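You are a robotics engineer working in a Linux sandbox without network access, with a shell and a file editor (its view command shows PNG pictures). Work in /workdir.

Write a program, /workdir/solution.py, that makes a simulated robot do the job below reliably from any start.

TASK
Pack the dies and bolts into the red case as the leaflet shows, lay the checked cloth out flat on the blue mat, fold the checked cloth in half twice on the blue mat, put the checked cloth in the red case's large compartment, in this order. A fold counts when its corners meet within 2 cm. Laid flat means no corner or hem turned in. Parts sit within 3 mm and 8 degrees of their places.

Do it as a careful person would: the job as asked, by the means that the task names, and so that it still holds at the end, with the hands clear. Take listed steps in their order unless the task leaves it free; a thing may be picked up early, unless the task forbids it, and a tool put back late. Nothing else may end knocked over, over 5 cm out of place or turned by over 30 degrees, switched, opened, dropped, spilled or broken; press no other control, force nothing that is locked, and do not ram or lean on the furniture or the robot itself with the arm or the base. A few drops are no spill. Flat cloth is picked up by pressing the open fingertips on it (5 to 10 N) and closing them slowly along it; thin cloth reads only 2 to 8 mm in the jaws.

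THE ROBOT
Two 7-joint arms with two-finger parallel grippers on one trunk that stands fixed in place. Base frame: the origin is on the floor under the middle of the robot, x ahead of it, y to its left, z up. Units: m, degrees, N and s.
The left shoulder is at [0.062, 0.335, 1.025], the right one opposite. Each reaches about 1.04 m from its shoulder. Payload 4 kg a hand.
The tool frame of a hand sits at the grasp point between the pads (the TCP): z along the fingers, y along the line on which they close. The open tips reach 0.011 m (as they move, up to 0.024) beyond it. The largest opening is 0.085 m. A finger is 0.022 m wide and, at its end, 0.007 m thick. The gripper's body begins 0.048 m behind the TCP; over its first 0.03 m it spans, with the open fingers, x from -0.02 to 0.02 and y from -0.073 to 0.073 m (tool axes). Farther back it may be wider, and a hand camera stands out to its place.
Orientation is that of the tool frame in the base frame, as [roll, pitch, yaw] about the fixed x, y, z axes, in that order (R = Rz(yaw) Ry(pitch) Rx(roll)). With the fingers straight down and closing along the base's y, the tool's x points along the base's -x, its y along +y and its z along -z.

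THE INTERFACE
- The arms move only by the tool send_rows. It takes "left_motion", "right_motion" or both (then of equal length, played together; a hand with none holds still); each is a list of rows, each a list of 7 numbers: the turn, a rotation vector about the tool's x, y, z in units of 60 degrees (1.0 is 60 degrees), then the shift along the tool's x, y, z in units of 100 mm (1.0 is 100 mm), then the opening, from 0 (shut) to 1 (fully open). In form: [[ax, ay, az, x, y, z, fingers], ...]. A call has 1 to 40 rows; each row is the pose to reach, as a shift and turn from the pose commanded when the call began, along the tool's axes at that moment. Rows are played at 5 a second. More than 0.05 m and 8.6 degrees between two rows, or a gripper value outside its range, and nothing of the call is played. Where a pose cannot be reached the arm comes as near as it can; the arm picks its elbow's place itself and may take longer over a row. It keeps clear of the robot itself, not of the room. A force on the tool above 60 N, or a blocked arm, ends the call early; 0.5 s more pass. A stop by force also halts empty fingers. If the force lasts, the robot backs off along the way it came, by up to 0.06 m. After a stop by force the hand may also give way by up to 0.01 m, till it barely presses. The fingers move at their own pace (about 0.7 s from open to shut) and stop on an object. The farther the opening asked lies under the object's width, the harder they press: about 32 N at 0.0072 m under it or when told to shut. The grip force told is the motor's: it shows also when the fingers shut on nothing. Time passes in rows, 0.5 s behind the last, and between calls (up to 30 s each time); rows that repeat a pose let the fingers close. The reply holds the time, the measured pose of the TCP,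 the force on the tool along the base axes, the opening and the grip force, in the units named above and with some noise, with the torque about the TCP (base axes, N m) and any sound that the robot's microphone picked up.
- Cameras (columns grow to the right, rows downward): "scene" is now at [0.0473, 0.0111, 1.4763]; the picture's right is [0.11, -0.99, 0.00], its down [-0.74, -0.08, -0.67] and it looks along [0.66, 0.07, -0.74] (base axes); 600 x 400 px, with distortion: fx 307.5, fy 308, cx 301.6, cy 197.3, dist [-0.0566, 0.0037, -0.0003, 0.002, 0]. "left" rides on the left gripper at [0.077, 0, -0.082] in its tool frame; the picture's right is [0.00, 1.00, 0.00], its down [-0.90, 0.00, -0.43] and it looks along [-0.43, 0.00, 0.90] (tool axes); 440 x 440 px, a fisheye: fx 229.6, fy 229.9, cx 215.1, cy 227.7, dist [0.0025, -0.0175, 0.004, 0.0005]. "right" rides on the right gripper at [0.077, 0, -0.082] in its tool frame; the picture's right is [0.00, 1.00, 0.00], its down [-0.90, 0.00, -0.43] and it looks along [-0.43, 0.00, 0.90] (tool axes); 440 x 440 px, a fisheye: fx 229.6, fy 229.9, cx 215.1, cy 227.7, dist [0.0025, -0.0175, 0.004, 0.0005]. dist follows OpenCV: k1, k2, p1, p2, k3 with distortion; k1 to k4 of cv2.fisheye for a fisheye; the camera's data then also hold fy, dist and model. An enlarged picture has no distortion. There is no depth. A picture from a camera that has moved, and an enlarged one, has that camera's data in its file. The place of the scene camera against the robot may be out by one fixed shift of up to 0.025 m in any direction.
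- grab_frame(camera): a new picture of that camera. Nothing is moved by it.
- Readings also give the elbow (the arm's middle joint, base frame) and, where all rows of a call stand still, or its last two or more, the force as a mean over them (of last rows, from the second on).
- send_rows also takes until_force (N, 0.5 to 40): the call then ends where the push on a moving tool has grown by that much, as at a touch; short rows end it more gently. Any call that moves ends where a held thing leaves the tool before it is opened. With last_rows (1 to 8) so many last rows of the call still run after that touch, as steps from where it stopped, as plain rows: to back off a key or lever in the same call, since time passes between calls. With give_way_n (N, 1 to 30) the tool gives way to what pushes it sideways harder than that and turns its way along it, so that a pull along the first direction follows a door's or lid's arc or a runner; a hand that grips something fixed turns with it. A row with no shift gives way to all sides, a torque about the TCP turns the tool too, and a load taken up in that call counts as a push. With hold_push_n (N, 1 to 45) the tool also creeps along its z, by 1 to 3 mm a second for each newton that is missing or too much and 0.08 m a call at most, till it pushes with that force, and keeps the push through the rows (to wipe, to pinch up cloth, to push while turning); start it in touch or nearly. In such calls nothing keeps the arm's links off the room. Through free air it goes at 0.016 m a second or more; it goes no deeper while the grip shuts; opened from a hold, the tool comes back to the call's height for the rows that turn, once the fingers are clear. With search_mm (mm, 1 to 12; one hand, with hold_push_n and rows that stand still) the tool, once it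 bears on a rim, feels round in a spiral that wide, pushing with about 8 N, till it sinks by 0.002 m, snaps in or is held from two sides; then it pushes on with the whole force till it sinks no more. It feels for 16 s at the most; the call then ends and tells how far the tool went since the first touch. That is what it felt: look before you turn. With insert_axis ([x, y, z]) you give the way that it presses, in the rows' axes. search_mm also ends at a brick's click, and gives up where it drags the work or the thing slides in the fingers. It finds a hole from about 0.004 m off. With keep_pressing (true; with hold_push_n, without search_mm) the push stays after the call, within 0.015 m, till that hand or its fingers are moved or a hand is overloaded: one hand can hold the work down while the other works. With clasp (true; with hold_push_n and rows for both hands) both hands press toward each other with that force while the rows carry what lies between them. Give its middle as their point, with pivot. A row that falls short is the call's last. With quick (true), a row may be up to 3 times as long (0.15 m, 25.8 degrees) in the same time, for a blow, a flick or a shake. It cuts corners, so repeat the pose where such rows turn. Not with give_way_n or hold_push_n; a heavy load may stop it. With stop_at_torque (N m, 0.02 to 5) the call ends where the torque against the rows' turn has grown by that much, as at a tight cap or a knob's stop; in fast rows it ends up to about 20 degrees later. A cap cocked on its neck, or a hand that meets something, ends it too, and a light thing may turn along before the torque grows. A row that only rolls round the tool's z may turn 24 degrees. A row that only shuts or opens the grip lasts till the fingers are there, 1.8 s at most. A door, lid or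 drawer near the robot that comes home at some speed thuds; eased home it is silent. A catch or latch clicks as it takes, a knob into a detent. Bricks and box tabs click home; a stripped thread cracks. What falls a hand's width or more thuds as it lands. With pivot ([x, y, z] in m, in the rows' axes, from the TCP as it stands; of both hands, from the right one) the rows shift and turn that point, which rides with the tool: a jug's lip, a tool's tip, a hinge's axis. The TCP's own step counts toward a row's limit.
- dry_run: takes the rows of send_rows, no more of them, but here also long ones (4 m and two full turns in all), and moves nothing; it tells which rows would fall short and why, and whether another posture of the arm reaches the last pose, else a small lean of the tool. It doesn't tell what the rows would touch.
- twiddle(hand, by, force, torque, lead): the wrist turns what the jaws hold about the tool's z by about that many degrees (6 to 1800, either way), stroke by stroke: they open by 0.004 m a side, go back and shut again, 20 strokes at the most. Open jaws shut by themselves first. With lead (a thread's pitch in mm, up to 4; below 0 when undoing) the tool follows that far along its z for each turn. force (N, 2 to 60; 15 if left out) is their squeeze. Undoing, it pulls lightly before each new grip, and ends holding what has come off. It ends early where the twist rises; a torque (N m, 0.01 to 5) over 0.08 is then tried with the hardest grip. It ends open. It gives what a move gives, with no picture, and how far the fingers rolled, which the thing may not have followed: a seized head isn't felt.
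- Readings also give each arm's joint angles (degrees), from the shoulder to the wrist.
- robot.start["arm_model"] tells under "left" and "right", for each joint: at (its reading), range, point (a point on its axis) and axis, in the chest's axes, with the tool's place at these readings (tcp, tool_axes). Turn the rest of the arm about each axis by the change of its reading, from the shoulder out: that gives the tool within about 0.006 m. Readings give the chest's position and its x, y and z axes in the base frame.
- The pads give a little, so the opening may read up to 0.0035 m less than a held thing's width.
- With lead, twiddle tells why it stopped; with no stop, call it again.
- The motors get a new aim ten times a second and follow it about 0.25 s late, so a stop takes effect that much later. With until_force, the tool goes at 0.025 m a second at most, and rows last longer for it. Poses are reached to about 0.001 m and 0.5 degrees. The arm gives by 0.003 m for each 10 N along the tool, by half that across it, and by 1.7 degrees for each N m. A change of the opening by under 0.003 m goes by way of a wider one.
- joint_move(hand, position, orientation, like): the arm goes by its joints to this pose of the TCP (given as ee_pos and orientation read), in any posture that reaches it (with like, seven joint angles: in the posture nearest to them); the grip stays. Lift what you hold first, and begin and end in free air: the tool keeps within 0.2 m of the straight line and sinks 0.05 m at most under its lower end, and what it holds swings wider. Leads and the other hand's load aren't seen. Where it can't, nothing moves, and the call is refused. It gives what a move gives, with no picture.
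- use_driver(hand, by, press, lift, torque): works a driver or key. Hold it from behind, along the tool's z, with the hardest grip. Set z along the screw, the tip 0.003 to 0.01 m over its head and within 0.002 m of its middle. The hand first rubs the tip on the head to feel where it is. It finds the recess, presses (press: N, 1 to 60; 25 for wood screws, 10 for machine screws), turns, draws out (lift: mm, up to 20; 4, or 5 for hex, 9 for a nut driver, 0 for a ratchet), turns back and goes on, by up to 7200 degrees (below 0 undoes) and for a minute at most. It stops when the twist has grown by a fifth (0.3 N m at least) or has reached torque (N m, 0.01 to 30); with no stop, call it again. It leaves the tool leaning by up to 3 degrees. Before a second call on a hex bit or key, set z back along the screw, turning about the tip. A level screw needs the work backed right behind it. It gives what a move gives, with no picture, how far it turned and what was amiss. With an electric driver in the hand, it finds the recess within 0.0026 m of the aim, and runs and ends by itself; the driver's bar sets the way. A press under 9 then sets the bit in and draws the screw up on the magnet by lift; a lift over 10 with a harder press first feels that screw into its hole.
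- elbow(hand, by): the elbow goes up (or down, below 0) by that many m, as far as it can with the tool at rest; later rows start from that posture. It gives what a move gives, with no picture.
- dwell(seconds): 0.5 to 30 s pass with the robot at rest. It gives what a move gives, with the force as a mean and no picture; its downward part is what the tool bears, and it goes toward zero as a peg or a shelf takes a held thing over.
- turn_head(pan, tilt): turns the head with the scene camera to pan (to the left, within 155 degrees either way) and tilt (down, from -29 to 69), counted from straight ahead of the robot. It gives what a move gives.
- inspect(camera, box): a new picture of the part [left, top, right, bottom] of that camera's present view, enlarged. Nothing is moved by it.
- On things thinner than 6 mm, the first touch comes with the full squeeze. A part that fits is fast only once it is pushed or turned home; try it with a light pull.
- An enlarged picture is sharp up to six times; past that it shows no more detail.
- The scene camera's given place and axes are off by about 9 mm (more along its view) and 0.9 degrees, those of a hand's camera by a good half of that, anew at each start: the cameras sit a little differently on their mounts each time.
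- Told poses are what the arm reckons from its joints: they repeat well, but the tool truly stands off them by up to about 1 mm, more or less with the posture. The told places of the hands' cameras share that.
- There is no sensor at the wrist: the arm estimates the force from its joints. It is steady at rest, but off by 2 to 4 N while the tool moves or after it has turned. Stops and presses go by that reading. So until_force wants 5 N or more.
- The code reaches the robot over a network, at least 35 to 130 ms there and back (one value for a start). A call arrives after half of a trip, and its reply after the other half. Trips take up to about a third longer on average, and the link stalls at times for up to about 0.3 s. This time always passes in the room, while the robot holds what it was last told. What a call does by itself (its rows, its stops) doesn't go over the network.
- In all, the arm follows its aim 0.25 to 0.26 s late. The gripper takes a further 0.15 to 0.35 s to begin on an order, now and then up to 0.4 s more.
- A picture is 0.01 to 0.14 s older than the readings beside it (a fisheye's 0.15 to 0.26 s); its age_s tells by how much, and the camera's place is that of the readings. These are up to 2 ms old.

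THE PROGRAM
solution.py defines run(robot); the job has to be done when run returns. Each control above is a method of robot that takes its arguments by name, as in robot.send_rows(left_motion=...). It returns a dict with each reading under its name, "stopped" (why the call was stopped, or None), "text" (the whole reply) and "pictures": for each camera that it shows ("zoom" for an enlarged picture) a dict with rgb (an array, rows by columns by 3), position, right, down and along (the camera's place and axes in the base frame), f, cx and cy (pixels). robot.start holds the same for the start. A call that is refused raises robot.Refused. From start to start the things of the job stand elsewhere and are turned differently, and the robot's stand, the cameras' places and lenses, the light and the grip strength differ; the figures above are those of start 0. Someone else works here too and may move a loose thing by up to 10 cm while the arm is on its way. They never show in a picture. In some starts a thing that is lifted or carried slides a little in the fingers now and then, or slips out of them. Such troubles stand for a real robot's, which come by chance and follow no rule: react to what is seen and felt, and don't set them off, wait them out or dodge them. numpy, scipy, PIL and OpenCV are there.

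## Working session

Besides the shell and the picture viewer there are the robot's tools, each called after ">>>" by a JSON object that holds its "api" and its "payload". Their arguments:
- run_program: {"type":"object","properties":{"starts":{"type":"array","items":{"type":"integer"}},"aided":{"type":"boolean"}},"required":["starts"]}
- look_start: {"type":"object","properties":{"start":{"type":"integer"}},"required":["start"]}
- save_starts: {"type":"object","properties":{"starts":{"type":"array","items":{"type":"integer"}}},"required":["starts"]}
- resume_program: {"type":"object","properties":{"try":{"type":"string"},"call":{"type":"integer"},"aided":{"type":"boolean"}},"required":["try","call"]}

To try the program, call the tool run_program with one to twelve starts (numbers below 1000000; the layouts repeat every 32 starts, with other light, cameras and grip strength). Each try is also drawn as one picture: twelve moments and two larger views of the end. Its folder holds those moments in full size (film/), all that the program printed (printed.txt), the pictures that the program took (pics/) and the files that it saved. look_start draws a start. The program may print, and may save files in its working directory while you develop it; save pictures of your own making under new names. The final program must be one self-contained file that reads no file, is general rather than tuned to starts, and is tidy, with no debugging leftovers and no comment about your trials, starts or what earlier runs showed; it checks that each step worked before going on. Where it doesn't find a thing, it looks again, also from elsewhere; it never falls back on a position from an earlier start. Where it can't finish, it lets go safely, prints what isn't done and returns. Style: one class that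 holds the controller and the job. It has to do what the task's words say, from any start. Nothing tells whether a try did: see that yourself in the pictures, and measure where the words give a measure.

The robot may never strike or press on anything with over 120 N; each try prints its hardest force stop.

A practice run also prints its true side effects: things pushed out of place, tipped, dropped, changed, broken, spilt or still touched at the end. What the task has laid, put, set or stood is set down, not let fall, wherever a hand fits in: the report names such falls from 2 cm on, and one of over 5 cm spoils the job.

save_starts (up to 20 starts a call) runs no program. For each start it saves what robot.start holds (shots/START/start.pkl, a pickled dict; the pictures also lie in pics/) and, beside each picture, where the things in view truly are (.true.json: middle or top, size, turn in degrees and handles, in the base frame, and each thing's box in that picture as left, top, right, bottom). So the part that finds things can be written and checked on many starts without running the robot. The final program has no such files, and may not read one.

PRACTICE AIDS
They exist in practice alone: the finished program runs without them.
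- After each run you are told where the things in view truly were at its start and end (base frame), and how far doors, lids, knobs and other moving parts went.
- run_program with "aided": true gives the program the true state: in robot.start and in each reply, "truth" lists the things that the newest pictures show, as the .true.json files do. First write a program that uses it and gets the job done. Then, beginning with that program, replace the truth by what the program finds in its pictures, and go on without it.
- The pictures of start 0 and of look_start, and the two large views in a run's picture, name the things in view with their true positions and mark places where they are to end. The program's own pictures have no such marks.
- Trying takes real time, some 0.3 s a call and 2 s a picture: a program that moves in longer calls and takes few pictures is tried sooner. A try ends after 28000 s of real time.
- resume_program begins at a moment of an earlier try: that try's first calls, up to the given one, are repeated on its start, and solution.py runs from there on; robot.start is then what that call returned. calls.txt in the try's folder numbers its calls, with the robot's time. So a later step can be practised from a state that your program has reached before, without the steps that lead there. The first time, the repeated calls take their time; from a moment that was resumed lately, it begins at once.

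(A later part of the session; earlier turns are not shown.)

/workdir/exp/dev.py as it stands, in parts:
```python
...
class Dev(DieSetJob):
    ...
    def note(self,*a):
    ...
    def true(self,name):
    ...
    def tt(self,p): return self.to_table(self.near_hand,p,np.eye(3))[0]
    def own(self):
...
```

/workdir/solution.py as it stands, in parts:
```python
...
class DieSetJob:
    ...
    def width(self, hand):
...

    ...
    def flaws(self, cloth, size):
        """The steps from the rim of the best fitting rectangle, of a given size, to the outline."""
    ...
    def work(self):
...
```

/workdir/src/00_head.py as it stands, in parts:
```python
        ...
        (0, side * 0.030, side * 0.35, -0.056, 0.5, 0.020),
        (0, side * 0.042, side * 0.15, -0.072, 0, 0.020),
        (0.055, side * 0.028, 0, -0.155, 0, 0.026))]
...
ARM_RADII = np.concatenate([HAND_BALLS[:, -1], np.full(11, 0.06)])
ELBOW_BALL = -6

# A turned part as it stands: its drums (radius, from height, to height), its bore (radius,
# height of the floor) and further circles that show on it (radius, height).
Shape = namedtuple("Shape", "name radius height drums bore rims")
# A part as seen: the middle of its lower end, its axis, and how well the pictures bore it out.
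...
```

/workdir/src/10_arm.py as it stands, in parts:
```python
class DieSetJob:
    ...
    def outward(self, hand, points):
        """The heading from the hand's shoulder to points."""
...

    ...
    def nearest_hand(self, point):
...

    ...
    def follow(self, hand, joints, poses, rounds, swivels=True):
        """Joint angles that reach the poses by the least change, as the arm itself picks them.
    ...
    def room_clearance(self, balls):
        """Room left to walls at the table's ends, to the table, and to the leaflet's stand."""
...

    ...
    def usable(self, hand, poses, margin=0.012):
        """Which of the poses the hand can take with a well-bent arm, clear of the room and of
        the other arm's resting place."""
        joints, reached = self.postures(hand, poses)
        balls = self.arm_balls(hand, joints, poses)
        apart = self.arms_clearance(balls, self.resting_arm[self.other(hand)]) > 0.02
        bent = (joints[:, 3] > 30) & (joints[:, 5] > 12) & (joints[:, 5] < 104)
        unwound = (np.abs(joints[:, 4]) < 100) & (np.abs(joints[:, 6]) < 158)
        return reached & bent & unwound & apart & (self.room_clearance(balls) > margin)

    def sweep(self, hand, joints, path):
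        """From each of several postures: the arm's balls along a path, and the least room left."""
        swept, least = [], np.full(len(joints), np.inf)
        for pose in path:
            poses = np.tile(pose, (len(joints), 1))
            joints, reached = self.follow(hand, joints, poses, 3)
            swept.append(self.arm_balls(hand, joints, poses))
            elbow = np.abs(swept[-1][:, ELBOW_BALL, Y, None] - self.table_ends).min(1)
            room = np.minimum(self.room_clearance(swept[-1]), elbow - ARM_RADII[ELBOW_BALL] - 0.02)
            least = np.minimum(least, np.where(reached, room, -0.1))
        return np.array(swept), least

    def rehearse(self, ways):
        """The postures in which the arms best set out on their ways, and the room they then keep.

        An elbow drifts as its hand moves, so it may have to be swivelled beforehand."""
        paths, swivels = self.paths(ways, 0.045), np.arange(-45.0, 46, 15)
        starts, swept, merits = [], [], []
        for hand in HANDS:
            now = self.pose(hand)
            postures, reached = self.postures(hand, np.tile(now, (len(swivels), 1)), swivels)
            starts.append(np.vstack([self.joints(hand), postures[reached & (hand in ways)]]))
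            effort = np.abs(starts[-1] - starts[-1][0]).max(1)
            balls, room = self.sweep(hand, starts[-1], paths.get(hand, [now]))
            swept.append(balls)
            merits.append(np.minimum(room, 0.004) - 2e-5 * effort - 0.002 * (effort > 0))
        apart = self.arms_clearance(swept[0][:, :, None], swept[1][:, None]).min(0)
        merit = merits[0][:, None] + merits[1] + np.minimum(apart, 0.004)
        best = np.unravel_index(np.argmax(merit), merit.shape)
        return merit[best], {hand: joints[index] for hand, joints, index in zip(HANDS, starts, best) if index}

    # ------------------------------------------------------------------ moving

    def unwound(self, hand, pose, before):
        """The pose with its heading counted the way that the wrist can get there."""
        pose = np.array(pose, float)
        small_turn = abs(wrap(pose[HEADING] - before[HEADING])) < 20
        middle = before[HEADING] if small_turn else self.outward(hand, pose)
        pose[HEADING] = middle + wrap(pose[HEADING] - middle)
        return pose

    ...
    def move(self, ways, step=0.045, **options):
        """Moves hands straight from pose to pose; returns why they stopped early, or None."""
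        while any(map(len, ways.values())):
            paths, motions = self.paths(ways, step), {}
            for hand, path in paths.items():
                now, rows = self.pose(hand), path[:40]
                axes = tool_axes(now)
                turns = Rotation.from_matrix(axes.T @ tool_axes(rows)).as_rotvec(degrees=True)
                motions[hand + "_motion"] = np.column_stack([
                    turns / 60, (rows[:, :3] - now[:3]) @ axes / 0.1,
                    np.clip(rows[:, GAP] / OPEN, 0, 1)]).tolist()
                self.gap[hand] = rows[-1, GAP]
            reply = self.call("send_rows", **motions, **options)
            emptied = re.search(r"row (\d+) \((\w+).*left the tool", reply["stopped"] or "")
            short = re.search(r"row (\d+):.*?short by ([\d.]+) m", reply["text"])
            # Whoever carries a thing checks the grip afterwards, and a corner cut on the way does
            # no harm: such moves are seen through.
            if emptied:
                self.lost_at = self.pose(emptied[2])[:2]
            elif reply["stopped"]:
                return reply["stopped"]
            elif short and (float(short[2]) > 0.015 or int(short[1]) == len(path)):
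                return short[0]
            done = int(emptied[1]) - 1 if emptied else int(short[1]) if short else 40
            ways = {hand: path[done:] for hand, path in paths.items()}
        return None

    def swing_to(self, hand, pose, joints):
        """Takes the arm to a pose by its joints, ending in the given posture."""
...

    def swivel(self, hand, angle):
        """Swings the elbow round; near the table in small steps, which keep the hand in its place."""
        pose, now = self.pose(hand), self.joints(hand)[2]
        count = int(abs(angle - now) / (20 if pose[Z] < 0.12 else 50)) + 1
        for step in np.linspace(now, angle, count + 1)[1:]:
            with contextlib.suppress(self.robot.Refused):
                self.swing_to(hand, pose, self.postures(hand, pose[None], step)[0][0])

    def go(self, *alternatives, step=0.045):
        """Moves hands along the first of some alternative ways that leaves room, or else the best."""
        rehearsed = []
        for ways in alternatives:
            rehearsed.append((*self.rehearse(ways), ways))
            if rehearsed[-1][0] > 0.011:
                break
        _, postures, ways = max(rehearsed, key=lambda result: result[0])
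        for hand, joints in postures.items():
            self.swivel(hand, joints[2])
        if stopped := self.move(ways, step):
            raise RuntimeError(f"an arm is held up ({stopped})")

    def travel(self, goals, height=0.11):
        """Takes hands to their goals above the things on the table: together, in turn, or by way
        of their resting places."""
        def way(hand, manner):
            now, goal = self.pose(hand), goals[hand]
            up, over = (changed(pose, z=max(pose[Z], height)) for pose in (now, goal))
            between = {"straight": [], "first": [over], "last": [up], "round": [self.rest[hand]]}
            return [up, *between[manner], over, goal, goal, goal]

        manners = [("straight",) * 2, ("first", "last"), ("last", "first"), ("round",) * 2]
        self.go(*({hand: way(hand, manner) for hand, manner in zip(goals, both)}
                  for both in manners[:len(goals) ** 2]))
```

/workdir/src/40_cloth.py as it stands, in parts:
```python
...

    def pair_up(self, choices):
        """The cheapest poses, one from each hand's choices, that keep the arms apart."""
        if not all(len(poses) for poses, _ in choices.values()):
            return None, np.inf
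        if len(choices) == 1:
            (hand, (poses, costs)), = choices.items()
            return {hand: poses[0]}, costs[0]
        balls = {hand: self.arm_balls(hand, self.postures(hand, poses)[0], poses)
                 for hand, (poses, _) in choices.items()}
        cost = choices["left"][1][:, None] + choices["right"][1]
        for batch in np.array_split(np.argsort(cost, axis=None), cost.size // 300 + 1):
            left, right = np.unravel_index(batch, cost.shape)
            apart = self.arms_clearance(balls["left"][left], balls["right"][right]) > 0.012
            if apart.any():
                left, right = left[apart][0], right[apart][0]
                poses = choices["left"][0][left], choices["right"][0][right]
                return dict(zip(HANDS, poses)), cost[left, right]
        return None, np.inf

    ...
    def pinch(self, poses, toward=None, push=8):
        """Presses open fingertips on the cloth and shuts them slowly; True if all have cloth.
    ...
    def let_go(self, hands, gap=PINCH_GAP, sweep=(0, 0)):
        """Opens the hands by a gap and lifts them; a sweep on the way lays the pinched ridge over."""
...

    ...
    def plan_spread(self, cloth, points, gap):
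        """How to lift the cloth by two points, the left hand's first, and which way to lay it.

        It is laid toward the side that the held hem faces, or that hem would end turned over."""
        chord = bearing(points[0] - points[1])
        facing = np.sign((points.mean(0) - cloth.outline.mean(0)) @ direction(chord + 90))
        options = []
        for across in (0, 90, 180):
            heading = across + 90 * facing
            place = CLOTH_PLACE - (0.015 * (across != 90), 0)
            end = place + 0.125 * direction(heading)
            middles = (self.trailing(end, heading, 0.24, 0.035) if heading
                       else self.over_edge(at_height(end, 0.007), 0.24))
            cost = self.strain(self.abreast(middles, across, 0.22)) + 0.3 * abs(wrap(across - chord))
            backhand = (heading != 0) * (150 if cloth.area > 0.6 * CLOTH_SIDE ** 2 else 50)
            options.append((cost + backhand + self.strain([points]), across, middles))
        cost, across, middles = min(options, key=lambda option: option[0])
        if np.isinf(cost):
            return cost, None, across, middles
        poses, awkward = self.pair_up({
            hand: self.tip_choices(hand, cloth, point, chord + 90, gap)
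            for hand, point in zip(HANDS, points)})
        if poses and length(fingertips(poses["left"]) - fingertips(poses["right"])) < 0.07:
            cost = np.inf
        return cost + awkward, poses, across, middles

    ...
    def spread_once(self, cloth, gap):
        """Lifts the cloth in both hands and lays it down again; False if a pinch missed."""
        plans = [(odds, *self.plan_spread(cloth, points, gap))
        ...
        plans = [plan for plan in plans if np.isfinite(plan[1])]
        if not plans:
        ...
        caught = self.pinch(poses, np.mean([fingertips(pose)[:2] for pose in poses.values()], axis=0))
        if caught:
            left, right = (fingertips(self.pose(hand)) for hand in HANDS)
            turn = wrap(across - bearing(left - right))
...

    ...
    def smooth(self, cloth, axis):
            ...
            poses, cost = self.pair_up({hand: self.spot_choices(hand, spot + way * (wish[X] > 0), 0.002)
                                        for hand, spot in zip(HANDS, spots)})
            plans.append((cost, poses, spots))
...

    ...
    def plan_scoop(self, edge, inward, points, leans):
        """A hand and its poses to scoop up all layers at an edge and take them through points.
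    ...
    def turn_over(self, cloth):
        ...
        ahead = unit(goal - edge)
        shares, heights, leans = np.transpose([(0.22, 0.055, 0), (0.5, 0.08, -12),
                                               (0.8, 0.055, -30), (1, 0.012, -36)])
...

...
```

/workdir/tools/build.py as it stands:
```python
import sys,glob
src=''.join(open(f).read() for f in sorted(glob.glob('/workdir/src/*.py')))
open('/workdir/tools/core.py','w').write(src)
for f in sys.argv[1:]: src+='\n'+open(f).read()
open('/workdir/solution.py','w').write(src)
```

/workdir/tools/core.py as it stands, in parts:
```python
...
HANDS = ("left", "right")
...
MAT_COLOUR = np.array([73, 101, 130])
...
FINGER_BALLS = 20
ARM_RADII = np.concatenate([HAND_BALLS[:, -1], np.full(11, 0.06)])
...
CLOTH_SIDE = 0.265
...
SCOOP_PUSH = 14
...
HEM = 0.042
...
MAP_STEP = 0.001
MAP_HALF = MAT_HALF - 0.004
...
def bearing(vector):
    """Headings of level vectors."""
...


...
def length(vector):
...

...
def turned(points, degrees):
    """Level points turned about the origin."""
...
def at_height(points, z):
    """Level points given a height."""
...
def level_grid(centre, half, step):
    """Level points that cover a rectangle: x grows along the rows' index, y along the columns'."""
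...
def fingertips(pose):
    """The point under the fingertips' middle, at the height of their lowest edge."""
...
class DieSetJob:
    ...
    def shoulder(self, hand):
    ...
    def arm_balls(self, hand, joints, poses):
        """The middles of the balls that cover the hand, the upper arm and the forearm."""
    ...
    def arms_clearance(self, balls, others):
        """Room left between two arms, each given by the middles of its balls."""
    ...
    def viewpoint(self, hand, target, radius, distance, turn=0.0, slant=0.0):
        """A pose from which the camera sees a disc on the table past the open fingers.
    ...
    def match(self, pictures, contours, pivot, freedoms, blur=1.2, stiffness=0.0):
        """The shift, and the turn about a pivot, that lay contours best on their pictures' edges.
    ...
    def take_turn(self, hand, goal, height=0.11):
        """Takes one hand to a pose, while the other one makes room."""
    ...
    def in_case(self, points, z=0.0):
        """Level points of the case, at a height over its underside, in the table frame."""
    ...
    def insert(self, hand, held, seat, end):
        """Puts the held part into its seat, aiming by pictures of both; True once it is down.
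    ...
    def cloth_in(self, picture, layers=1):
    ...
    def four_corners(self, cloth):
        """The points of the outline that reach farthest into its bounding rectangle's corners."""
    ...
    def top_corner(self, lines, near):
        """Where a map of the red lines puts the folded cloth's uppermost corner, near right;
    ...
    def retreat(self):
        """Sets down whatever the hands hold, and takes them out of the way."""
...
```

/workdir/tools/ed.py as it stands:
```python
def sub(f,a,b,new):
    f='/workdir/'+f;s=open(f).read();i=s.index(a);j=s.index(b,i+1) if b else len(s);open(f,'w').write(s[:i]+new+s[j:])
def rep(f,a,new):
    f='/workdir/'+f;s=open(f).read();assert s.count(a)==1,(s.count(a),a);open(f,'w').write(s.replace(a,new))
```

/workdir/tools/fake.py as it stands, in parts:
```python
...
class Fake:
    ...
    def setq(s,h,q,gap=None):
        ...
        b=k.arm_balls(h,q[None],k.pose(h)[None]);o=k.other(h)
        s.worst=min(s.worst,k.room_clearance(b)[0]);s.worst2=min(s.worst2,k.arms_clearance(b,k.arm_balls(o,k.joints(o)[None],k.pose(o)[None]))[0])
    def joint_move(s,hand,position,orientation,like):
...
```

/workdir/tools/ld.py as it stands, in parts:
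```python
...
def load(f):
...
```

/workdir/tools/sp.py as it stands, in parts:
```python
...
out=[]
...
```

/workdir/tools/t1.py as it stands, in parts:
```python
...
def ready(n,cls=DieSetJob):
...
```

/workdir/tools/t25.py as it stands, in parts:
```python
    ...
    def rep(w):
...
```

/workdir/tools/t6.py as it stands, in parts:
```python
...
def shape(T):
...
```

```bash
cd /workdir/tools; cat > cl.py <<'E'
# cl.py RUNPREFIX... : the model's clearances at the logged states
from ld import *
def states(d):
    s,_=load(sorted(glob.glob(d+'/p*.pkl'))[7]); S={}
    for l in open(d+'/log.txt'):
        m=re.match(r'\[(\d+) (\d+)s \d+r\] +(send_rows|joint_move)',l)
        if not m: continue
        H=re.findall(r' ([lr])\[([^]]*)\] F\[[^]]*\] w(\S+) g\S+ e\[([^]]*)\] j\[([^]]*)\]',l)
        for h,p,w,e,j in H: S[{'l':'left','r':'right'}[h]]=(np.array(p.split(),float),np.array(j.split(','),float),np.array(e.split(),float))
        if len(S)==2 and int(m[1])>16: yield s,int(m[1]),dict(S),l
if __name__=='__main__':
  A=[];W=[]
  for r in sys.argv[1:]:
    for d in sorted(glob.glob(f'/workdir/runs/{r}_*')):
        if len(glob.glob(d+'/p*.pkl'))<8: continue
        for s,n,S,l in states(d):
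            B={h:s.arm_balls(h,j[None],p[None]) for h,(p,j,e) in S.items()}
            hit='X' if 'blocked' in l or 'leant' in l else ''
            A.append((s.arms_clearance(B['left'],B['right'])[0],d.split('start')[1]+'#%d'%n+hit))
            W.append((.443-S['left'][2][1],d.split('start')[1]+'#%d'%n+hit))
  print(len(A),' '.join('%s:%d'%(n,1000*a) for a,n in sorted(A)[:25]))
  print(' '.join('%s:%d'%(n,1000*a) for a,n in sorted(W)[:30]))
E
python3 cl.py 031 032
```

```text
6403 118#36:-17 111#193:-17 118#38:-16 118#39:-16 86#256:-16 120#170:-15 69#291:-15 118#40:-15 68#494:-15 115#36:-15 68#331:-14 64#351:-14 86#255:-14 120#171:-13 116#281:-13 111#259:-13 118#233:-13 68#284:-13 68#250:-12 88#399:-12 86#353:-12 68#333:-12 120#172:-12 115#35:-11 118#35:-11
65#106X:63 65#107X:63 65#108X:63 65#109X:63 65#104:73 65#129X:73 65#130:73 84#37X:73 84#38X:73 84#35:83 94#332:83 101#38:93 111#113:93 115#84:93 118#195:93 118#196:93 65#50:93 65#85:93 65#90:93 69#216:93 74#288:93 80#328:93 94#167:93 94#232:93 101#37:102 111#281:102 115#83:102 118#105:102 120#166:102 121#90:102
```

```bash
cd /workdir/tools; cat > cl2.py <<'E'
from cl import *
import collections
R=ARM_RADII[FINGER_BALLS:]; names='f1 f2 f3 cb f1 f2 f3 cb b75 b110 b160 b210 b260 cam u0 u1 u2 u3 u4 el a1 a2 a3 a4 wr'.split()
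best=collections.defaultdict(list)
for r in sys.argv[1:]:
    for d in sorted(glob.glob(f'/workdir/runs/{r}_*')):
        if len(glob.glob(d+'/p*.pkl'))<8: continue
        for s,n,S,l in states(d):
            B={h:s.arm_balls(h,j[None],p[None])[0,FINGER_BALLS:] for h,(p,j,e) in S.items()}
            G=length(B['left'][:,None]-B['right'])-R[:,None]-R
            if 'other arm' in l:
                o=np.argsort(G,axis=None)[:4]; print(d[-12:],n,[(names[i//25],names[i%25],round(G.flat[i]*1000)) for i in o], re.findall(r'up to \d+ N|hardest at \d+ N|far.: .\d+ N',l))
            elif G.min()<0:
                i=G.argmin(); best[tuple(sorted((names[i//25],names[i%25])))].append(round(G.min()*1000))
print({k:(min(v),len(v)) for k,v in best.items()})
E
python3 cl2.py 031 032; cd ../runs; ls 031_start64 | grep -v pkl; grep -h "^\[426 .*send_rows" 031_start64/log.txt | cut -c330-700; cat 031_start64/printed.txt | head
```

```text
/031_start64 426 [('f3', 'f3', -11), ('f3', 'b110', -2), ('b110', 'f3', 2), ('b75', 'f3', 3)] []
/031_start65 312 [('f3', 'f2', -2), ('f3', 'f3', 2), ('f2', 'f2', 11), ('b110', 'f3', 14)] []
/031_start68 332 [('cb', 'b160', -10), ('cb', 'b210', -1), ('cam', 'b110', 0), ('cam', 'b160', 4)] ['hardest at 60 N']
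032_start118 38 [('f3', 'f3', -16), ('f2', 'f2', -3), ('b110', 'f3', -1), ('f3', 'b75', -1)] ['hardest at 78 N']
032_start118 39 [('f3', 'f3', -16), ('f2', 'f2', -5), ('b110', 'f3', -4), ('f3', 'b75', -4)] ['hardest at 78 N']
032_start120 170 [('f3', 'f3', -15), ('b110', 'f3', -6), ('f3', 'b75', -4), ('f3', 'b110', -3)] ['hardest at 62 N']
032_start120 171 [('f3', 'f3', -14), ('f3', 'b110', -6), ('b75', 'f3', -2), ('f3', 'b75', -1)] ['hardest at 62 N']
032_start120 272 [('wr', 'wr', -5), ('cb', 'b160', -3), ('f3', 'f3', 4), ('cb', 'b110', 8)] ['hardest at 62 N']
{('cam', 'cb'): (-1, 2), ('b110', 'cam'): (-17, 24), ('f3', 'f3'): (-15, 15), ('b160', 'cb'): (-12, 19), ('f2', 'f3'): (-3, 2), ('b160', 'cam'): (-17, 11), ('b210', 'cb'): (-15, 2), ('u1', 'wr'): (-15, 3), ('cb', 'cb'): (-16, 11), ('cam', 'f3'): (-3, 1), ('u2', 'wr'): (-7, 1), ('wr', 'wr'): (-9, 2)}
calls.txt
film
film.png
log.txt
pics
printed.txt
solution.py
22, 48, -40, 50, 52, 69, -50] stopped in row 6 (left hand): the arm was blocked (hand on the other arm); the commanded pose is now the measured one {'stops so far': 1, 'stopped in row 6 (left hand)': 'the arm was blocked (hand on the other arm); the commanded pose is now the measured one'}
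EXC
```

```bash
cd /workdir/tools; cat > cl3.py <<'E'
from cl import *
for r in sys.argv[1:]:
    for d in sorted(glob.glob(f'/workdir/runs/{r}_*')):
        if len(glob.glob(d+'/p*.pkl'))<8: continue
        was={h:'' for h in HANDS}; o=[]; prev=None; big=0;N=0
        for s,n,S,l in states(d):
            for h,(p,j,e) in S.items():
                st='S'*int(j[1]<0)+'W'*int(j[5]<0)
                if st!=was[h] and st: o.append(f"#{n}{h[0]}{st} {prev and prev[h][1][[1,2,5]].astype(int).tolist()}->{(p[:3]*100).round().astype(int).tolist()}p{p[4]:.0f}")
                was[h]=st; big+=abs(j[2])>60;N+=1
            prev=S
        if o: print(d[-11:],(s.shoulder('left')[:2]).round(2),'%d%%'%(100*big/N),*o[:3],len(o))
E
python3 cl3.py 031 032 | cut -c1-200
```

```text
031_start64 [-0.63  0.28] 7% #186lW [56, 56, 26]->[-10, -4, 9]p42 1
031_start65 [-0.42  0.19] 12% #23lS [24, 5, 21]->[-13, 28, 22]p14 #45lS [19, 122, 33]->[-6, 28, 8]p6 #146lS [25, 27, 24]->[-13, 27, 22]p14 6
031_start67 [-0.89  0.22] 1% #51rS [14, -63, 48]->[-20, -1, 21]p22 #90rW [47, -53, 56]->[-1, -33, 7]p24 #108rW [30, 22, 3]->[2, -22, 7]p25 16
031_start68 [-0.64  0.28] 16% #42lW [68, 45, 56]->[-10, -4, 7]p42 1
031_start69 [-0.89  0.27] 2% #61rW [37, -29, 38]->[-1, -30, 7]p24 #79rW [48, -27, 31]->[-1, -33, 7]p24 2
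031_start74 [-0.64  0.28] 30% #138lW [60, 46, 55]->[-10, -4, 7]p42 1
031_start80 [-0.63  0.28] 42% #154rW [44, -25, 19]->[5, -33, 9]p39 #158rW [50, -8, 4]->[8, -32, 6]p39 #161rW [48, -12, 7]->[-2, -32, 9]p39 9
031_start84 [-0.63  0.28] 1% #42lS [6, 40, 44]->[-30, 29, 21]p23 #47lW [37, 28, 3]->[-18, 28, 3]p24 #284lW [44, 36, 1]->[-9, 38, 6]p36 4
031_start86 [-0.64  0.28] 1% #267lW [52, 13, 39]->[-15, 5, 30]p60 1
031_start88 [-0.63  0.18] 3% #114lW [25, 34, 50]->[-21, 31, 18]p28 #128lW [23, -38, 1]->[-1, 21, 7]p60 2
031_start94 [-0.63  0.28] 40% #217lW [35, 57, 58]->[-21, 9, 17]p28 #258lS [4, 43, 42]->[-32, 20, 20]p23 #272lW [26, 23, 51]->[-21, 9, 17]p28 5
32_start117 [-0.64  0.28] 5% #17lW None->[-3, 14, 3]p0 1
```

```bash
cd /workdir && cp -r src exp/src_050 && python3 - <<'E'
import sys; sys.path.insert(0,'tools')
from ed import *
f='src/10_arm.py'
rep(f,"        bent = (joints[:, 3] > 30) & (joints[:, 5] > 12) & (joints[:, 5] < 104)\n",
"        bent = (joints[:, 1::2] > (8, 30, 18)).all(1) & (joints[:, 5] < 104)\n")
sub(f,'    def sweep(','    # ------------------------------------------------------------------ moving','''    def sweep(self, hand, joints, path):
        """From each of several postures: the arm's balls along a path, and how well it gets through.

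        What counts is the room left, and that no joint comes near a point where it could flip."""
        swept, least = [], np.full(len(joints), np.inf)
        for pose in path:
            poses = np.tile(pose, (len(joints), 1))
            joints, reached = self.follow(hand, joints, poses, 3)
            swept.append(self.arm_balls(hand, joints, poses))
            elbow = np.abs(swept[-1][:, ELBOW_BALL, Y, None] - self.table_ends).min(1) - ELBOW_ROOM
            room = np.minimum(self.room_clearance(swept[-1]), elbow).clip(None, AMPLE)
            ease = np.min([joints[:, 1] - 4, 55 - np.abs(joints[:, 2]), joints[:, 5] - 10], axis=0)
            least = np.minimum(least, np.where(reached, room + 3e-4 * ease.clip(-25, 0), -0.1))
        return np.array(swept), least

    def rehearse(self, ways):
        """How well the arms get along their ways, the room that they leave each other, and the
        postures in which they best set out.

        An elbow drifts as its hand moves, so it may have to be swivelled beforehand.  Out of a
        flipped posture that swings the hand, and is only done well above the table."""
        paths, swivels = self.paths(ways, 0.045), np.arange(-45.0, 46, 15)
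        starts, swept, merits = [], [], []
        for hand in HANDS:
            now, joints = self.pose(hand), self.joints(hand)
            postures, reached = self.postures(hand, np.tile(now, (len(swivels), 1)), swivels)
            free = hand in ways and (joints[1::2].min() > 0 or now[Z] > 0.15)
            starts.append(np.vstack([joints, postures[reached & free]]))
            effort = np.abs(starts[-1] - joints).max(1)
            balls, merit = self.sweep(hand, starts[-1], paths.get(hand, [now]))
            swept.append(balls)
            merits.append(merit - 2e-5 * effort - 0.002 * (effort > 0))
        apart = self.arms_clearance(swept[0][:, :, None], swept[1][:, None])
        apart = apart.min(0) - min(apart[0, 0, 0] - 0.002, 0)
        merit = merits[0][:, None] + merits[1] + np.minimum(2 * apart - AMPLE, AMPLE)
        best = np.unravel_index(np.argmax(merit), merit.shape)
        postures = {hand: joints[index] for hand, joints, index in zip(HANDS, starts, best) if index}
        return merit[best], apart[best], postures

''')
sub(f,'    def swivel(','    def travel(','''    def swivel(self, hand, angle):
        """Swings the elbow round; near the table in small steps, which keep the hand in its place."""
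        pose, joints = self.pose(hand), self.joints(hand)
        now = joints[2] if joints[1] > 0 else angle
        count = int(abs(angle - now) / (20 if pose[Z] < 0.12 else 50)) + 1
        for step in np.linspace(now, angle, count + 1)[1:]:
            with contextlib.suppress(self.robot.Refused):
                self.swing_to(hand, pose, self.postures(hand, pose[None], step)[0][0])

    def go(self, *alternatives, step=0.045):
        """Moves hands along the first of some alternative ways that leaves room, or else the best."""
        rehearsed = []
        for ways in alternatives:
            rehearsed.append((*self.rehearse(ways), ways))
            if rehearsed[-1][0] > 3 * AMPLE - 0.001:
                break
        _, apart, postures, ways = max(rehearsed, key=lambda result: result[0])
        if _ < 0: self.note("TIGHT", round(_, 3), round(apart, 3))
        if apart < -0.003:
            raise RuntimeError("the arms are in each other's way")
        for hand, joints in postures.items():
            self.swivel(hand, joints[2])
        if stopped := self.move(ways, step):
            raise RuntimeError(f"an arm is held up ({stopped})")

''')
rep(f,"""        while any(map(len, ways.values())):
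            paths, motions""","""        for _ in range(10):
            paths, motions""")
rep(f,"""            ways = {hand: path[done:] for hand, path in paths.items()}
        return None
""","""            if done >= len(path):
                return None
            ways = {hand: path[done:] for hand, path in paths.items()}
        return "the arm keeps falling short"
""")
rep('src/00_head.py',"ELBOW_BALL = -6\n","ELBOW_BALL = -6\nELBOW_ROOM = 0.095\n# Room beyond this is of no further use.\nAMPLE = 0.004\n")
rep('src/00_head.py',"(0, side * 0.042, side * 0.15, -0.072, 0, 0.020)","(0, side * 0.043, side * 0.13, -0.072, 0, 0.021)")
f='src/40_cloth.py'
rep(f,"    def pair_up(self, choices):","    def pair_up(self, choices, margin=0.016):")
rep(f,'balls["right"][right]) > 0.012','balls["right"][right]) > margin')
rep(f,"""            for hand, point in zip(HANDS, points)})
        if poses and length(fingertips(poses["left"]) - fingertips(poses["right"])) < 0.07:""","""            for hand, point in zip(HANDS, points)}, gap + 0.005)
        if poses and length(fingertips(poses["left"]) - fingertips(poses["right"])) < 0.09:""")
E
python3 tools/build.py; cd tools; cat sp.py | head -30; cat t25.py; ls /tmp/sp*.pkl
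```

```text
# cache of spread looks: sp.py RUN -> /tmp/spRUN.pkl
import sys; from ld import *
out=[]
for d in sorted(glob.glob(f'/workdir/runs/{sys.argv[1]}_*'),key=lambda d:int(d.split('start')[1])):
    act=''
    for l in open(d+'/log.txt'):
        if '] PAIR' in l: act='L'
        if '] SMOOTH' in l and 'inf' not in l: w=list(map(float,l.split('[')[-1].strip(' ]\n').split())); act='s'+('+-'[w[0]<0]+'x' if abs(w[0])>abs(w[1]) else '+-'[w[1]<0]+'y')
        if '] CLOTH' in l and 'CLOTH 0 ' not in l and 'None' not in l and float(l.split('CLOTH ')[1].split()[0])>.055 and act:
            n=int(l.split()[0][1:]); s,p=load(f'{d}/p{n:03d}.pkl'); t=s.true('checked cloth'); c=s.cloth_in(p)
            out.append(dict(st=int(d.split('start')[1]),n=n,act=act,c=tuple(c._replace(tips=[tuple(x) for x in c.tips])),im=top(s,p,c.outline.mean(0),.155,.001,.004),open=t[0]['lies_open'] if t else 0,top=t[0]['top_z']-.742 if t else 0,own=np.array([s.tt(q) for q in t[0]['own_corners']]) if t else None,f=s.flaws(c,(1,1)))); act=''
pickle.dump(out,open(f'/tmp/sp{sys.argv[1]}.pkl','wb'))
from t2 import *
for n in map(int,sys.argv[1:]):
    f,j=ready(n);t=time.time(); j.case=np.array([-.005,-.305,0,0]); j.packer=j.nearest_hand(j.in_case((.09,0)))
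    def rep(w):
        print(n,w,'room %.3f arms %.3f t %.0f swings %d short %d'%(f.worst,f.worst2,f.t,f.swings,f.short),flush=True); f.worst=f.worst2=1
    S=CLOTH_SIDE; j.is_stowed=lambda:True; h=j.near_hand
    look=lambda:j.take_turn(h,j.viewpoint(h,np.zeros(2),.17,.36,-j.outward(h,np.zeros(2))))
    st=j.stroke; j.stroke=lambda p,*a:(print({h:q[3:5] for h,q in p.items()}),st(p,*a))
    try:
        look(); j.turn_over(synth(j,(-.068,0),(S/2,S),1)); rep('fold2')
        look(); j.stow_cloth(synth(j,(-.068,-.066),(S/2,S/2),1)); rep('stow')
    except RuntimeError as e: print(n,e)
/tmp/sp032.pkl
```

```bash
cd /workdir && python3 - <<'E'
import sys; sys.path.insert(0,'tools')
from ed import *
rep('src/10_arm.py',"paths.get(hand, [now]))","[now, *paths.get(hand, [])])")
rep('tools/fake.py',"s.worst=min(s.worst,k.room_clearance(b)[0]);","s.worst=min(s.worst,k.room_clearance(b)[0],.443-.075-b[0,-6,1]);s.flip=getattr(s,'flip',0)+int(min(q[1],q[5])<0);")
E
python3 tools/build.py; cd tools; cat > t2.py <<'E'
from t1 import *
import sys
def synth(j,c,size,ang=0):
    g=level_grid((0,0),MAP_HALF,MAP_STEP); m=(np.abs(turned(g-c,-ang))<np.divide(size,2)).all(-1)
    rgb=np.where(m[...,None],np.float32([180,175,155]),np.float32(MAT_COLOUR)); col=j.colours; j.colours=lambda *a:rgb
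    r=j.cloth_in(None); j.colours=col; return r
def bench(n):
    f,j=ready(n); j.case=np.array([-.005,-.305,0,0]); j.packer=j.nearest_hand(j.in_case((.09,0))); j.is_stowed=lambda:True; notes=[]
    j.note=lambda *a:notes.append('%s%s'%(a[0],[float(x) for x in a[1:]])) if a[0]=='TIGHT' else 0
    def do(w,fn,*a,look=True):
        f.worst=f.worst2=1; f.flip=0; t,sw,sh,c=f.t,f.swings,f.short,time.time(); notes.clear()
        try:
            h=j.near_hand; look and j.take_turn(h,j.viewpoint(h,np.zeros(2),.17,.36,-j.outward(h,np.zeros(2)))); r=fn(*a)
            if r is False: notes.append('False')
        except RuntimeError as e: notes.append('<<%s>>'%e); j.retreat()
        print(w,'%ds'%(f.t-t),*['room%d'%(1e3*f.worst)]*int(f.worst<.003),*['arms%d'%(1e3*f.worst2)]*int(f.worst2<.003),*['sw%d'%(f.swings-sw)]*(f.swings>sw),*['short']*(f.short>sh),*['flip']*(f.flip>0),*notes,end='; ',flush=True)
    return f,j,do
for n in map(int,sys.argv[1:] if __name__=='__main__' else []):
    f,j,do=bench(n); S=CLOTH_SIDE; print('\n',n,end=': ')
    do('aside',j.trail_out,np.array([.14,.28]),np.array([.11,-.1]),-90); do('trail',j.trail_out,np.array([.14,.28]))
    do('spread',j.spread_once,synth(j,(0,0),(.2,.2),30),.03)
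    for c,ax in(((0,.02),1),((0,-.02),1),((-.03,0),0),((0,0),0)): do('sm',j.smooth,synth(j,c,(S,S),5),ax)
    do('fold1',j.fold_by_crease,synth(j,(-.01,.02),(S,S),5)); do('fold2',j.turn_over,synth(j,(-.068,0),(S/2,S),1)); do('stow',j.stow_cloth,synth(j,(-.068,-.066),(S/2,S/2),1))
    do('out',j.trail_out,np.array([-.068,-.305])); do('end',j.retreat,look=False)
E
(python3 t2.py 0 24 1 > /tmp/a.txt 2>&1 &  python3 t2.py 3 5 > /tmp/b.txt 2>&1; wait; cat /tmp/a.txt /tmp/b.txt)
```

```text
 0: aside 18s; trail 17s; spread 28s; sm 12s arms-3; sm 12s; sm 12s; sm 12s; fold1 25s sw1; fold2 24s short TIGHT[-0.092, 0.151]; stow 15s; out 19s; end 9s; 
 24: aside 18s; trail 17s; spread 30s sw1; sm 13s; sm 13s; sm 14s; sm 13s; fold1 24s sw1; fold2 24s; stow 15s; out 20s; end 8s; 
 1: aside 17s; trail 17s; spread 25s; sm 14s; sm 13s; sm 4s False; sm 10s; fold1 24s; fold2 24s; stow 13s; out 20s; end 7s; 
 3: aside 20s; trail 20s; spread 28s; sm 13s; sm 13s; sm 3s False; sm 10s; fold1 26s sw2; fold2 24s; stow 13s; out 18s; end 8s; 
 5: aside 19s; trail 19s; spread 27s; sm 13s; sm 13s; sm 3s False; sm 10s; fold1 28s sw3; fold2 24s; stow 13s; out 18s; end 8s; 
```

```bash
cd /workdir && python3 - <<'E'
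import sys; sys.path.insert(0,'tools')
from ed import *
rep('src/40_cloth.py',"""                                        for hand, spot in zip(HANDS, spots)})""","""                                        for hand, spot in zip(HANDS, spots)}, 0.045)""")
E
python3 tools/build.py; cd tools; cat > t29.py <<'E'
from t2 import *
f,j,do=bench(0); S=CLOTH_SIDE
do('spread',j.spread_once,synth(j,(0,0),(.2,.2),30),.03);do('sm',j.smooth,synth(j,(0,.02),(S,S),5),1)
do('fold1',j.fold_by_crease,synth(j,(-.01,.02),(S,S),5))
g=j.go
def go(*a,**k):
    g(*a,**k); print({h:(j.pose(h).round(2)[:6],j.joints(h).round()) for h in a[0] if j.pose(h)[2]<.19})
j.go=go
do('fold2',j.turn_over,synth(j,(-.068,0),(S/2,S),1)); print(f.bad[:3])
E
python3 t29.py; cat > sq.py <<'E'
# cache of crumpled looks
from ld import *
out=[]
for r in sys.argv[1:]:
  for d in sorted(glob.glob(f'/workdir/runs/{r}_*')):
    for l in open(d+'/log.txt'):
        if '] PAIR' in l:
            n=int(l.split()[0][1:]); s,p=load(f'{d}/p{n:03d}.pkl'); c=s.cloth_in(p); out.append((d.split('start')[1],n,c))
pickle.dump(out,open('/tmp/sq.pkl','wb')); print(len(out))
E
python3 sq.py 031 032
```

```text
spread 28s; sm 15s arms-1; fold1 25s sw1; {}
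{'left': (array([-0.08,  0.11,  0.03,  1.24,  0.  , -2.5 ]), array([ 16.,  53.,   3.,  78.,  -6.,  49., -12.]))}
{'left': (array([-0.08, -0.1 ,  0.04,  1.24, 12.  , 25.2 ]), array([ 50.,  75.,  19.,  32.,   7.,  85., -48.]))}
{'left': (array([ -0.1 ,  -0.09,   0.04, -33.76,  -0.  ,   0.  ]), array([33., 61., -0., 57.,  0., 63.,  0.]))}
fold2 24s short TIGHT[-0.092, 0.151]; [('left', 5, array([ 48.,  85.,  19.,   5.,   6., 100., -48.]), array([-0.08, -0.12,  0.04,  1.24, 12.  , 25.2 ,  0.02])), ('left', 6, array([ 47.,  86.,  19.,   2.,   6., 103., -47.]), array([-0.08, -0.13,  0.04,  1.24, 12.  , 25.2 ,  0.02])), ('left', 7, array([ 47.,  86.,  20.,  -1.,   6., 106., -46.]), array([-0.08, -0.13,  0.05,  1.24, 12.  , 25.2 ,  0.02]))]
197
```

```bash
cd /workdir && python3 - <<'E'
import sys; sys.path.insert(0,'tools')
from ed import *
sub('src/40_cloth.py',"        shares, heights, leans = np.transpose([(0.22","        if caught:\n            self.iron","""        shares, heights, leans = np.transpose([(0.22, 0.055, 0), (0.5, 0.08, -12), (0.8, 0.055, -30),
                                               (1, 0.012, -36), (1.17, 0.03, -36)])
        points = edge + HEM * ahead + np.outer(shares, goal - edge - 2 * HEM * ahead - (0.002, 0))
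        hand, way = self.plan_scoop(edge, bearing(ahead), at_height(points, heights), leans)
        if caught := self.pinch({hand: way[0]}, goal, SCOOP_PUSH):
            self.go({hand: way[1:-1]}, step=0.025)
        self.let_go([hand], 0.014, (points[-1] - points[-2]) * caught)
""")
E
python3 tools/build.py; cd tools; python3 t29.py | tail -3; grep -h SCOOP ../runs/04[5-9]*/log.txt ../runs/050*/log.txt | cut -d']' -f2 | sort | uniq -c; cat > t30.py <<'E'
from t2 import *
import pickle
L=pickle.load(open('/tmp/sq.pkl','rb')); k=int(sys.argv[2])
f,j,do=bench(int(sys.argv[1])); t=j.trail_out; j.trail_out=lambda *a:(print('TR',end=' '),t(*a))
for st,n,c in L[k::int(sys.argv[3])]:
    j.lifted_by=[]; do('%d'%(100*c.area/CLOTH_SIDE**2),j.spread_once,c,.03)
E
(timeout 550 python3 t30.py 0 0 4 > /tmp/a.txt 2>&1 & timeout 550 python3 t30.py 5 1 6 > /tmp/b.txt 2>&1; wait; cat /tmp/a.txt; echo; cat /tmp/b.txt)
```

```text
{'left': (array([-0.08, -0.1 ,  0.04,  1.24,  9.  , 14.4 ]), array([ 46.,  66.,  15.,  47.,   3.,  71., -43.]))}
{'left': (array([ -0.1 ,  -0.09,   0.04, -33.76,  -0.  ,   0.  ]), array([33., 61., -1., 57.,  1., 63., -0.]))}
fold2 23s; []
      1  SCOOP left 0 0 0.4 -1
      3  SCOOP left 0 12 0.7 -1
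      1  SCOOP left 0 18 0.7 -1
      1  SCOOP left 0 6 0.4 -1
      6  SCOOP right 0 0 1 1
31 33s sw2; 96 31s arms-5; 61 29s; 83 25s; 64 25s; 22 30s sw1; 92 26s; 36 27s; 68 36s sw3; 49 30s; 32 27s; 78 26s; 89 27s; 70 26s; 64 38s sw4; 34 38s sw1; 28 33s; 33 37s sw3; 47 29s; 85 26s; 29 29s; 85 26s; 64 25s; 69 30s sw2; 68 26s; 96 26s; 94 35s sw3; 78 32s; 96 26s; 45 26s; 86 27s sw1; 49 28s; 42 31s sw1; 95 27s; 22 28s sw1; 75 31s sw2; 91 26s; 59 32s sw2; 50 35s; 37 31s; 37 31s; 71 32s; 95 27s; 56 32s sw2; 36 31s sw2; 56 25s; 42 26s; 45 27s sw1; 47 26s; 54 27s; 
58 26s; 31 29s; 73 30s; 23 32s arms2 sw1; 77 31s sw1; 73 30s; 75 26s; 45 34s sw2 short TIGHT[-0.092, 0.04]; 39 35s short TIGHT[-0.092, 0.05]; 35 31s; 79 28s; 66 35s arms-10 sw4; 46 32s arms-11 sw1; 67 30s arms-8 sw1; 88 27s; 71 31s; 41 28s arms-10; 77 33s arms-7 sw2; 71 27s; 97 30s arms-3; 88 28s arms-4 sw1; 68 32s; 41 30s arms0 sw1; 36 29s sw1; 94 30s; 51 27s; 40 31s; 59 26s; 29 30s; 29 28s; 55 31s; 90 30s; 46 31s; 
```

```bash
cd /workdir/tools; cat > t31.py <<'E'
from t2 import *
import pickle,traceback
L=pickle.load(open('/tmp/sq.pkl','rb')); k=int(sys.argv[2])
R=ARM_RADII[FINGER_BALLS:]; names='f1 f2 f3 cb f1 f2 f3 cb b75 b110 b160 b210 b260 cam u0 u1 u2 u3 u4 el a1 a2 a3 a4 wr'.split()
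f,j,do=bench(int(sys.argv[1])); sq=f.setq; seen={}
def setq(*a):
    sq(*a); K=f.k; B={h:K.arm_balls(h,K.joints(h)[None],K.pose(h)[None])[0,FINGER_BALLS:] for h in HANDS}
    G=length(B['left'][:,None]-B['right'])-R[:,None]-R
    if G.min()<-.003:
        key='/'.join(x.name for x in traceback.extract_stack()[2:-4])+' '+names[G.argmin()//25]+'-'+names[G.argmin()%25]; seen[key]=min(seen.get(key,0),round(1e3*G.min()))
f.setq=setq
for st,n,c in L[k::int(sys.argv[3])][:int(sys.argv[4])]:
    j.lifted_by=[]; seen.clear()
    with contextlib.redirect_stdout(None): do('',j.spread_once,c,.03)
    if seen: print(seen)
E
(timeout 550 python3 t31.py 0 0 4 3 > /tmp/a.txt 2>&1 & timeout 550 python3 t31.py 5 1 6 21 > /tmp/b.txt 2>&1; wait; cat /tmp/a.txt; echo; cat /tmp/b.txt)
```

```text
{'spread_once/hoist/carry/go wr-wr': -5}

{'spread_once/let_go wr-u2': -10}
{'take_turn/travel/go/swivel wr-u2': -8, 'take_turn/travel/go wr-u2': -6, 'spread_once/let_go wr-u2': -11}
{'take_turn/travel/go/swivel wr-u2': -9, 'take_turn/travel/go wr-u2': -4}
{'spread_once/let_go wr-u2': -10}
{'take_turn/travel/go/swivel wr-u2': -7}
{'spread_once/let_go wr-u2': -4}
{'take_turn/travel/go wr-u2': -4}
```

```bash
cd /workdir; cat exp/f2.py | head -12; cat > exp/w1.py <<'E'
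class E(Dev):
    REAL=3900; CAP=2500
    def move_on(self,seen,seat):
        super().move_on(seen,seat)
        self.note('TRUE',[(self.tt(t['centre']).round(3).tolist(),t['tilt']) for t in self.true(seat.shape.name) if 'centre' in t])
    def has_shape(self,c,size,limit):
        if c is not None: self.note('SHAPE',size,round(1000*length(self.flaws(c,size)).max(),1),round(1000*limit,1))
        return super().has_shape(c,size,limit)
    def iron(self,*a): self.note('IRON',a[2]); return super().iron(*a)
    def trail_out(self,*a): self.note('TRAIL',*a); return super().trail_out(*a)
    def turn_over(self,*a): self.note('TURN'); return super().turn_over(*a)
    def stow_cloth(self,*a): self.note('STOW'); return super().stow_cloth(*a)
    def pinch(self,*a):
        r=super().pinch(*a); self.note('PINCH',r,[self.width(h) for h in a[0]]); return r
    def is_stowed(self):
        r=super().is_stowed(); self.note('CLOTH',0,self.own().round(3).tolist(),(0,)); self.note('RESULT',r); return r
def run(robot):
    s=E(robot)
    try: s.work()
    except Exception: s.note(traceback.format_exc()); print('EXC')
E
python3 tools/build.py exp/dev.py exp/w1.py; rm -f STOP; python3 -c "import ast;ast.parse(open('solution.py').read())"; cat tools/tc.py; ls runs | tail -12
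```

```text
def gaps(s,tag):
    o=s.own()*1000; s.note('X',tag,o.round().astype(int).tolist(),round(length(o[:,None]-o).max()))
class E(E):
    def pinch(s,p,*a):
        r=super().pinch(p,*a); gaps(s,'pinch'); return r
    def let_go(s,h,*a,**k):
        super().let_go(h,*a,**k); gaps(s,'let go')
    def iron(s,*a,**k):
        super().iron(*a,**k); gaps(s,'ironed')
import sys; from ld import *
ims=[];lab=[]
for r in sys.argv[1:]:
  for d in sorted(glob.glob(f'/workdir/runs/{r}_*')):
    for l in open(d+'/log.txt'):
        if '] CLOTH' in l and 'CLOTH 0 ' not in l:
            n=int(l.split()[0][1:]); s,p=load(f'{d}/p{n:03d}.pkl'); o=np.array([s.tt(q) for q in s.true('checked cloth')[0]['own_corners']]); c=s.cloth_in(p,4)
            old=o[0,:2]; L=cv2.GaussianBlur(c.lines,(0,0),1.5); q,st=s.top_corner(lambda P:on_map(L,P),old)
            print(r,((q-old)*1000).round(),((o[1,:2]-old)*1000).round(),((s.four_corners(c)[2]-old)*1000).round(),np.sort(st)[:4].round(2))
            g=level_grid((-.066,-.066),.08,.001); ims+=[top(s,p,(-.066,-.066),.08,.001,.01),cv2.cvtColor((on_map(c.lines,g)*4000).clip(0,255).astype(np.uint8)[::-1,::-1],8)]; lab+=[r,'']
mont(ims,8,'/workdir/view/a.png',1,lab)
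039_start111
040_start111
041_start111
042_start111
043_start111
044_start111
045_start111
046_start111
047_start111
048_start111
049_start111
050_start111
```

```bash
cd /workdir/tools; cat > tc.py <<'E'
import sys; from ld import *
for r in sys.argv[1:]:
  for d in sorted(glob.glob(f'/workdir/runs/{r}_*')):
    fs=sorted(glob.glob(d+'/p*.pkl'))
    for f in fs:
        s,p=load(f); t=s.true('checked cloth')
        if not t or s.cam=='scene': continue
        o=np.array([s.tt(q) for q in t[0]['own_corners']]); gap=round(1000*length(o[:,None]-o).max())
        print(r,f[-7:-4],'gap',gap,end=' '); s.note=lambda *a:print(*[np.round(x,3) if isinstance(x,float) else x for x in a],end=' ')
        if o[0,1]<-.2:
            s.take_turn=s.viewpoint=lambda *a:0; s.enlarge=lambda *a:p; print(s.is_stowed())
        else:
            c=s.cloth_in(p,4); old=o[0,:2]; q=s.top_corner(c.lines,old)
            print(q is not None,'true',((o[1:,:2]-old)*1000).round().astype(int).tolist(),'outline',((s.four_corners(c)[2]-old)*1000).round(),'flaw',round(1000*length(s.flaws(c,(.5,.5))).max()))
E
python3 tc.py 042 045 046 047 048 049 050
```

```text
042 012 gap 173 TOP [ 12. -12.] [0.4  0.45 0.54 0.54] False true [[-28, 159], [17, -7], [3, 1]] outline [ 13. -10.] flaw 41
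042 020 gap 165 STOWED 0.265 0.09 False
045 012 gap 15 TOP [-2. 10.] [0.7  1.19 1.2  1.23] True true [[0, 14], [5, 12], [3, 4]] outline [3. 4.] flaw 6
045 020 gap 5 STOWED 0.237 0.0 TOP [-5. -2.] [1.24 1.26 1.3  1.37] True
046 012 gap 117 TOP [ 7. -2.] [0.29 0.38 0.86 1.11] False true [[51, 104], [8, 1], [2, 5]] outline [3. 4.] flaw 6
046 020 gap 112 STOWED 0.249 0.0 TOP [-4.  9.] [0.3  0.36 0.4  0.56] False
047 012 gap 13 TOP [-1.  4.] [1.1  1.13 1.13 1.18] True true [[-1, 8], [5, -4], [2, 3]] outline [ 5. -4.] flaw 5
047 020 gap 20 STOWED 0.258 0.0 TOP [ 1. -4.] [1.42 1.43 1.47 1.48] True
048 012 gap 22 TOP [-6.  4.] [1.15 1.2  1.22 1.22] True true [[-6, 10], [9, -4], [2, 3]] outline [-6. 10.] flaw 9
048 020 gap 19 STOWED 0.261 0.0 TOP [ 3. -4.] [1.28 1.29 1.3  1.31] True
049 011 gap 16 TOP [-1. 10.] [1.26 1.3  1.3  1.3 ] True true [[0, 13], [5, 9], [2, 4]] outline [4. 4.] flaw 7Traceback (most recent call last):
  File "/workdir/tools/tc.py", line 6, in <module>
    s,p=load(f); t=s.true('checked cloth')
        ~~~~^^^
  File "/workdir/tools/ld.py", line 11, in load
    d=U(open(f,'rb')).load(); s=DieSetJob.__new__(DieSetJob); s.white_balance=dict.fromkeys(('left','right','scene'),1.); s.__dict__.update(d['state']); s.readings=d['readings']; s.note=print
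EOFError: Ran out of input
```

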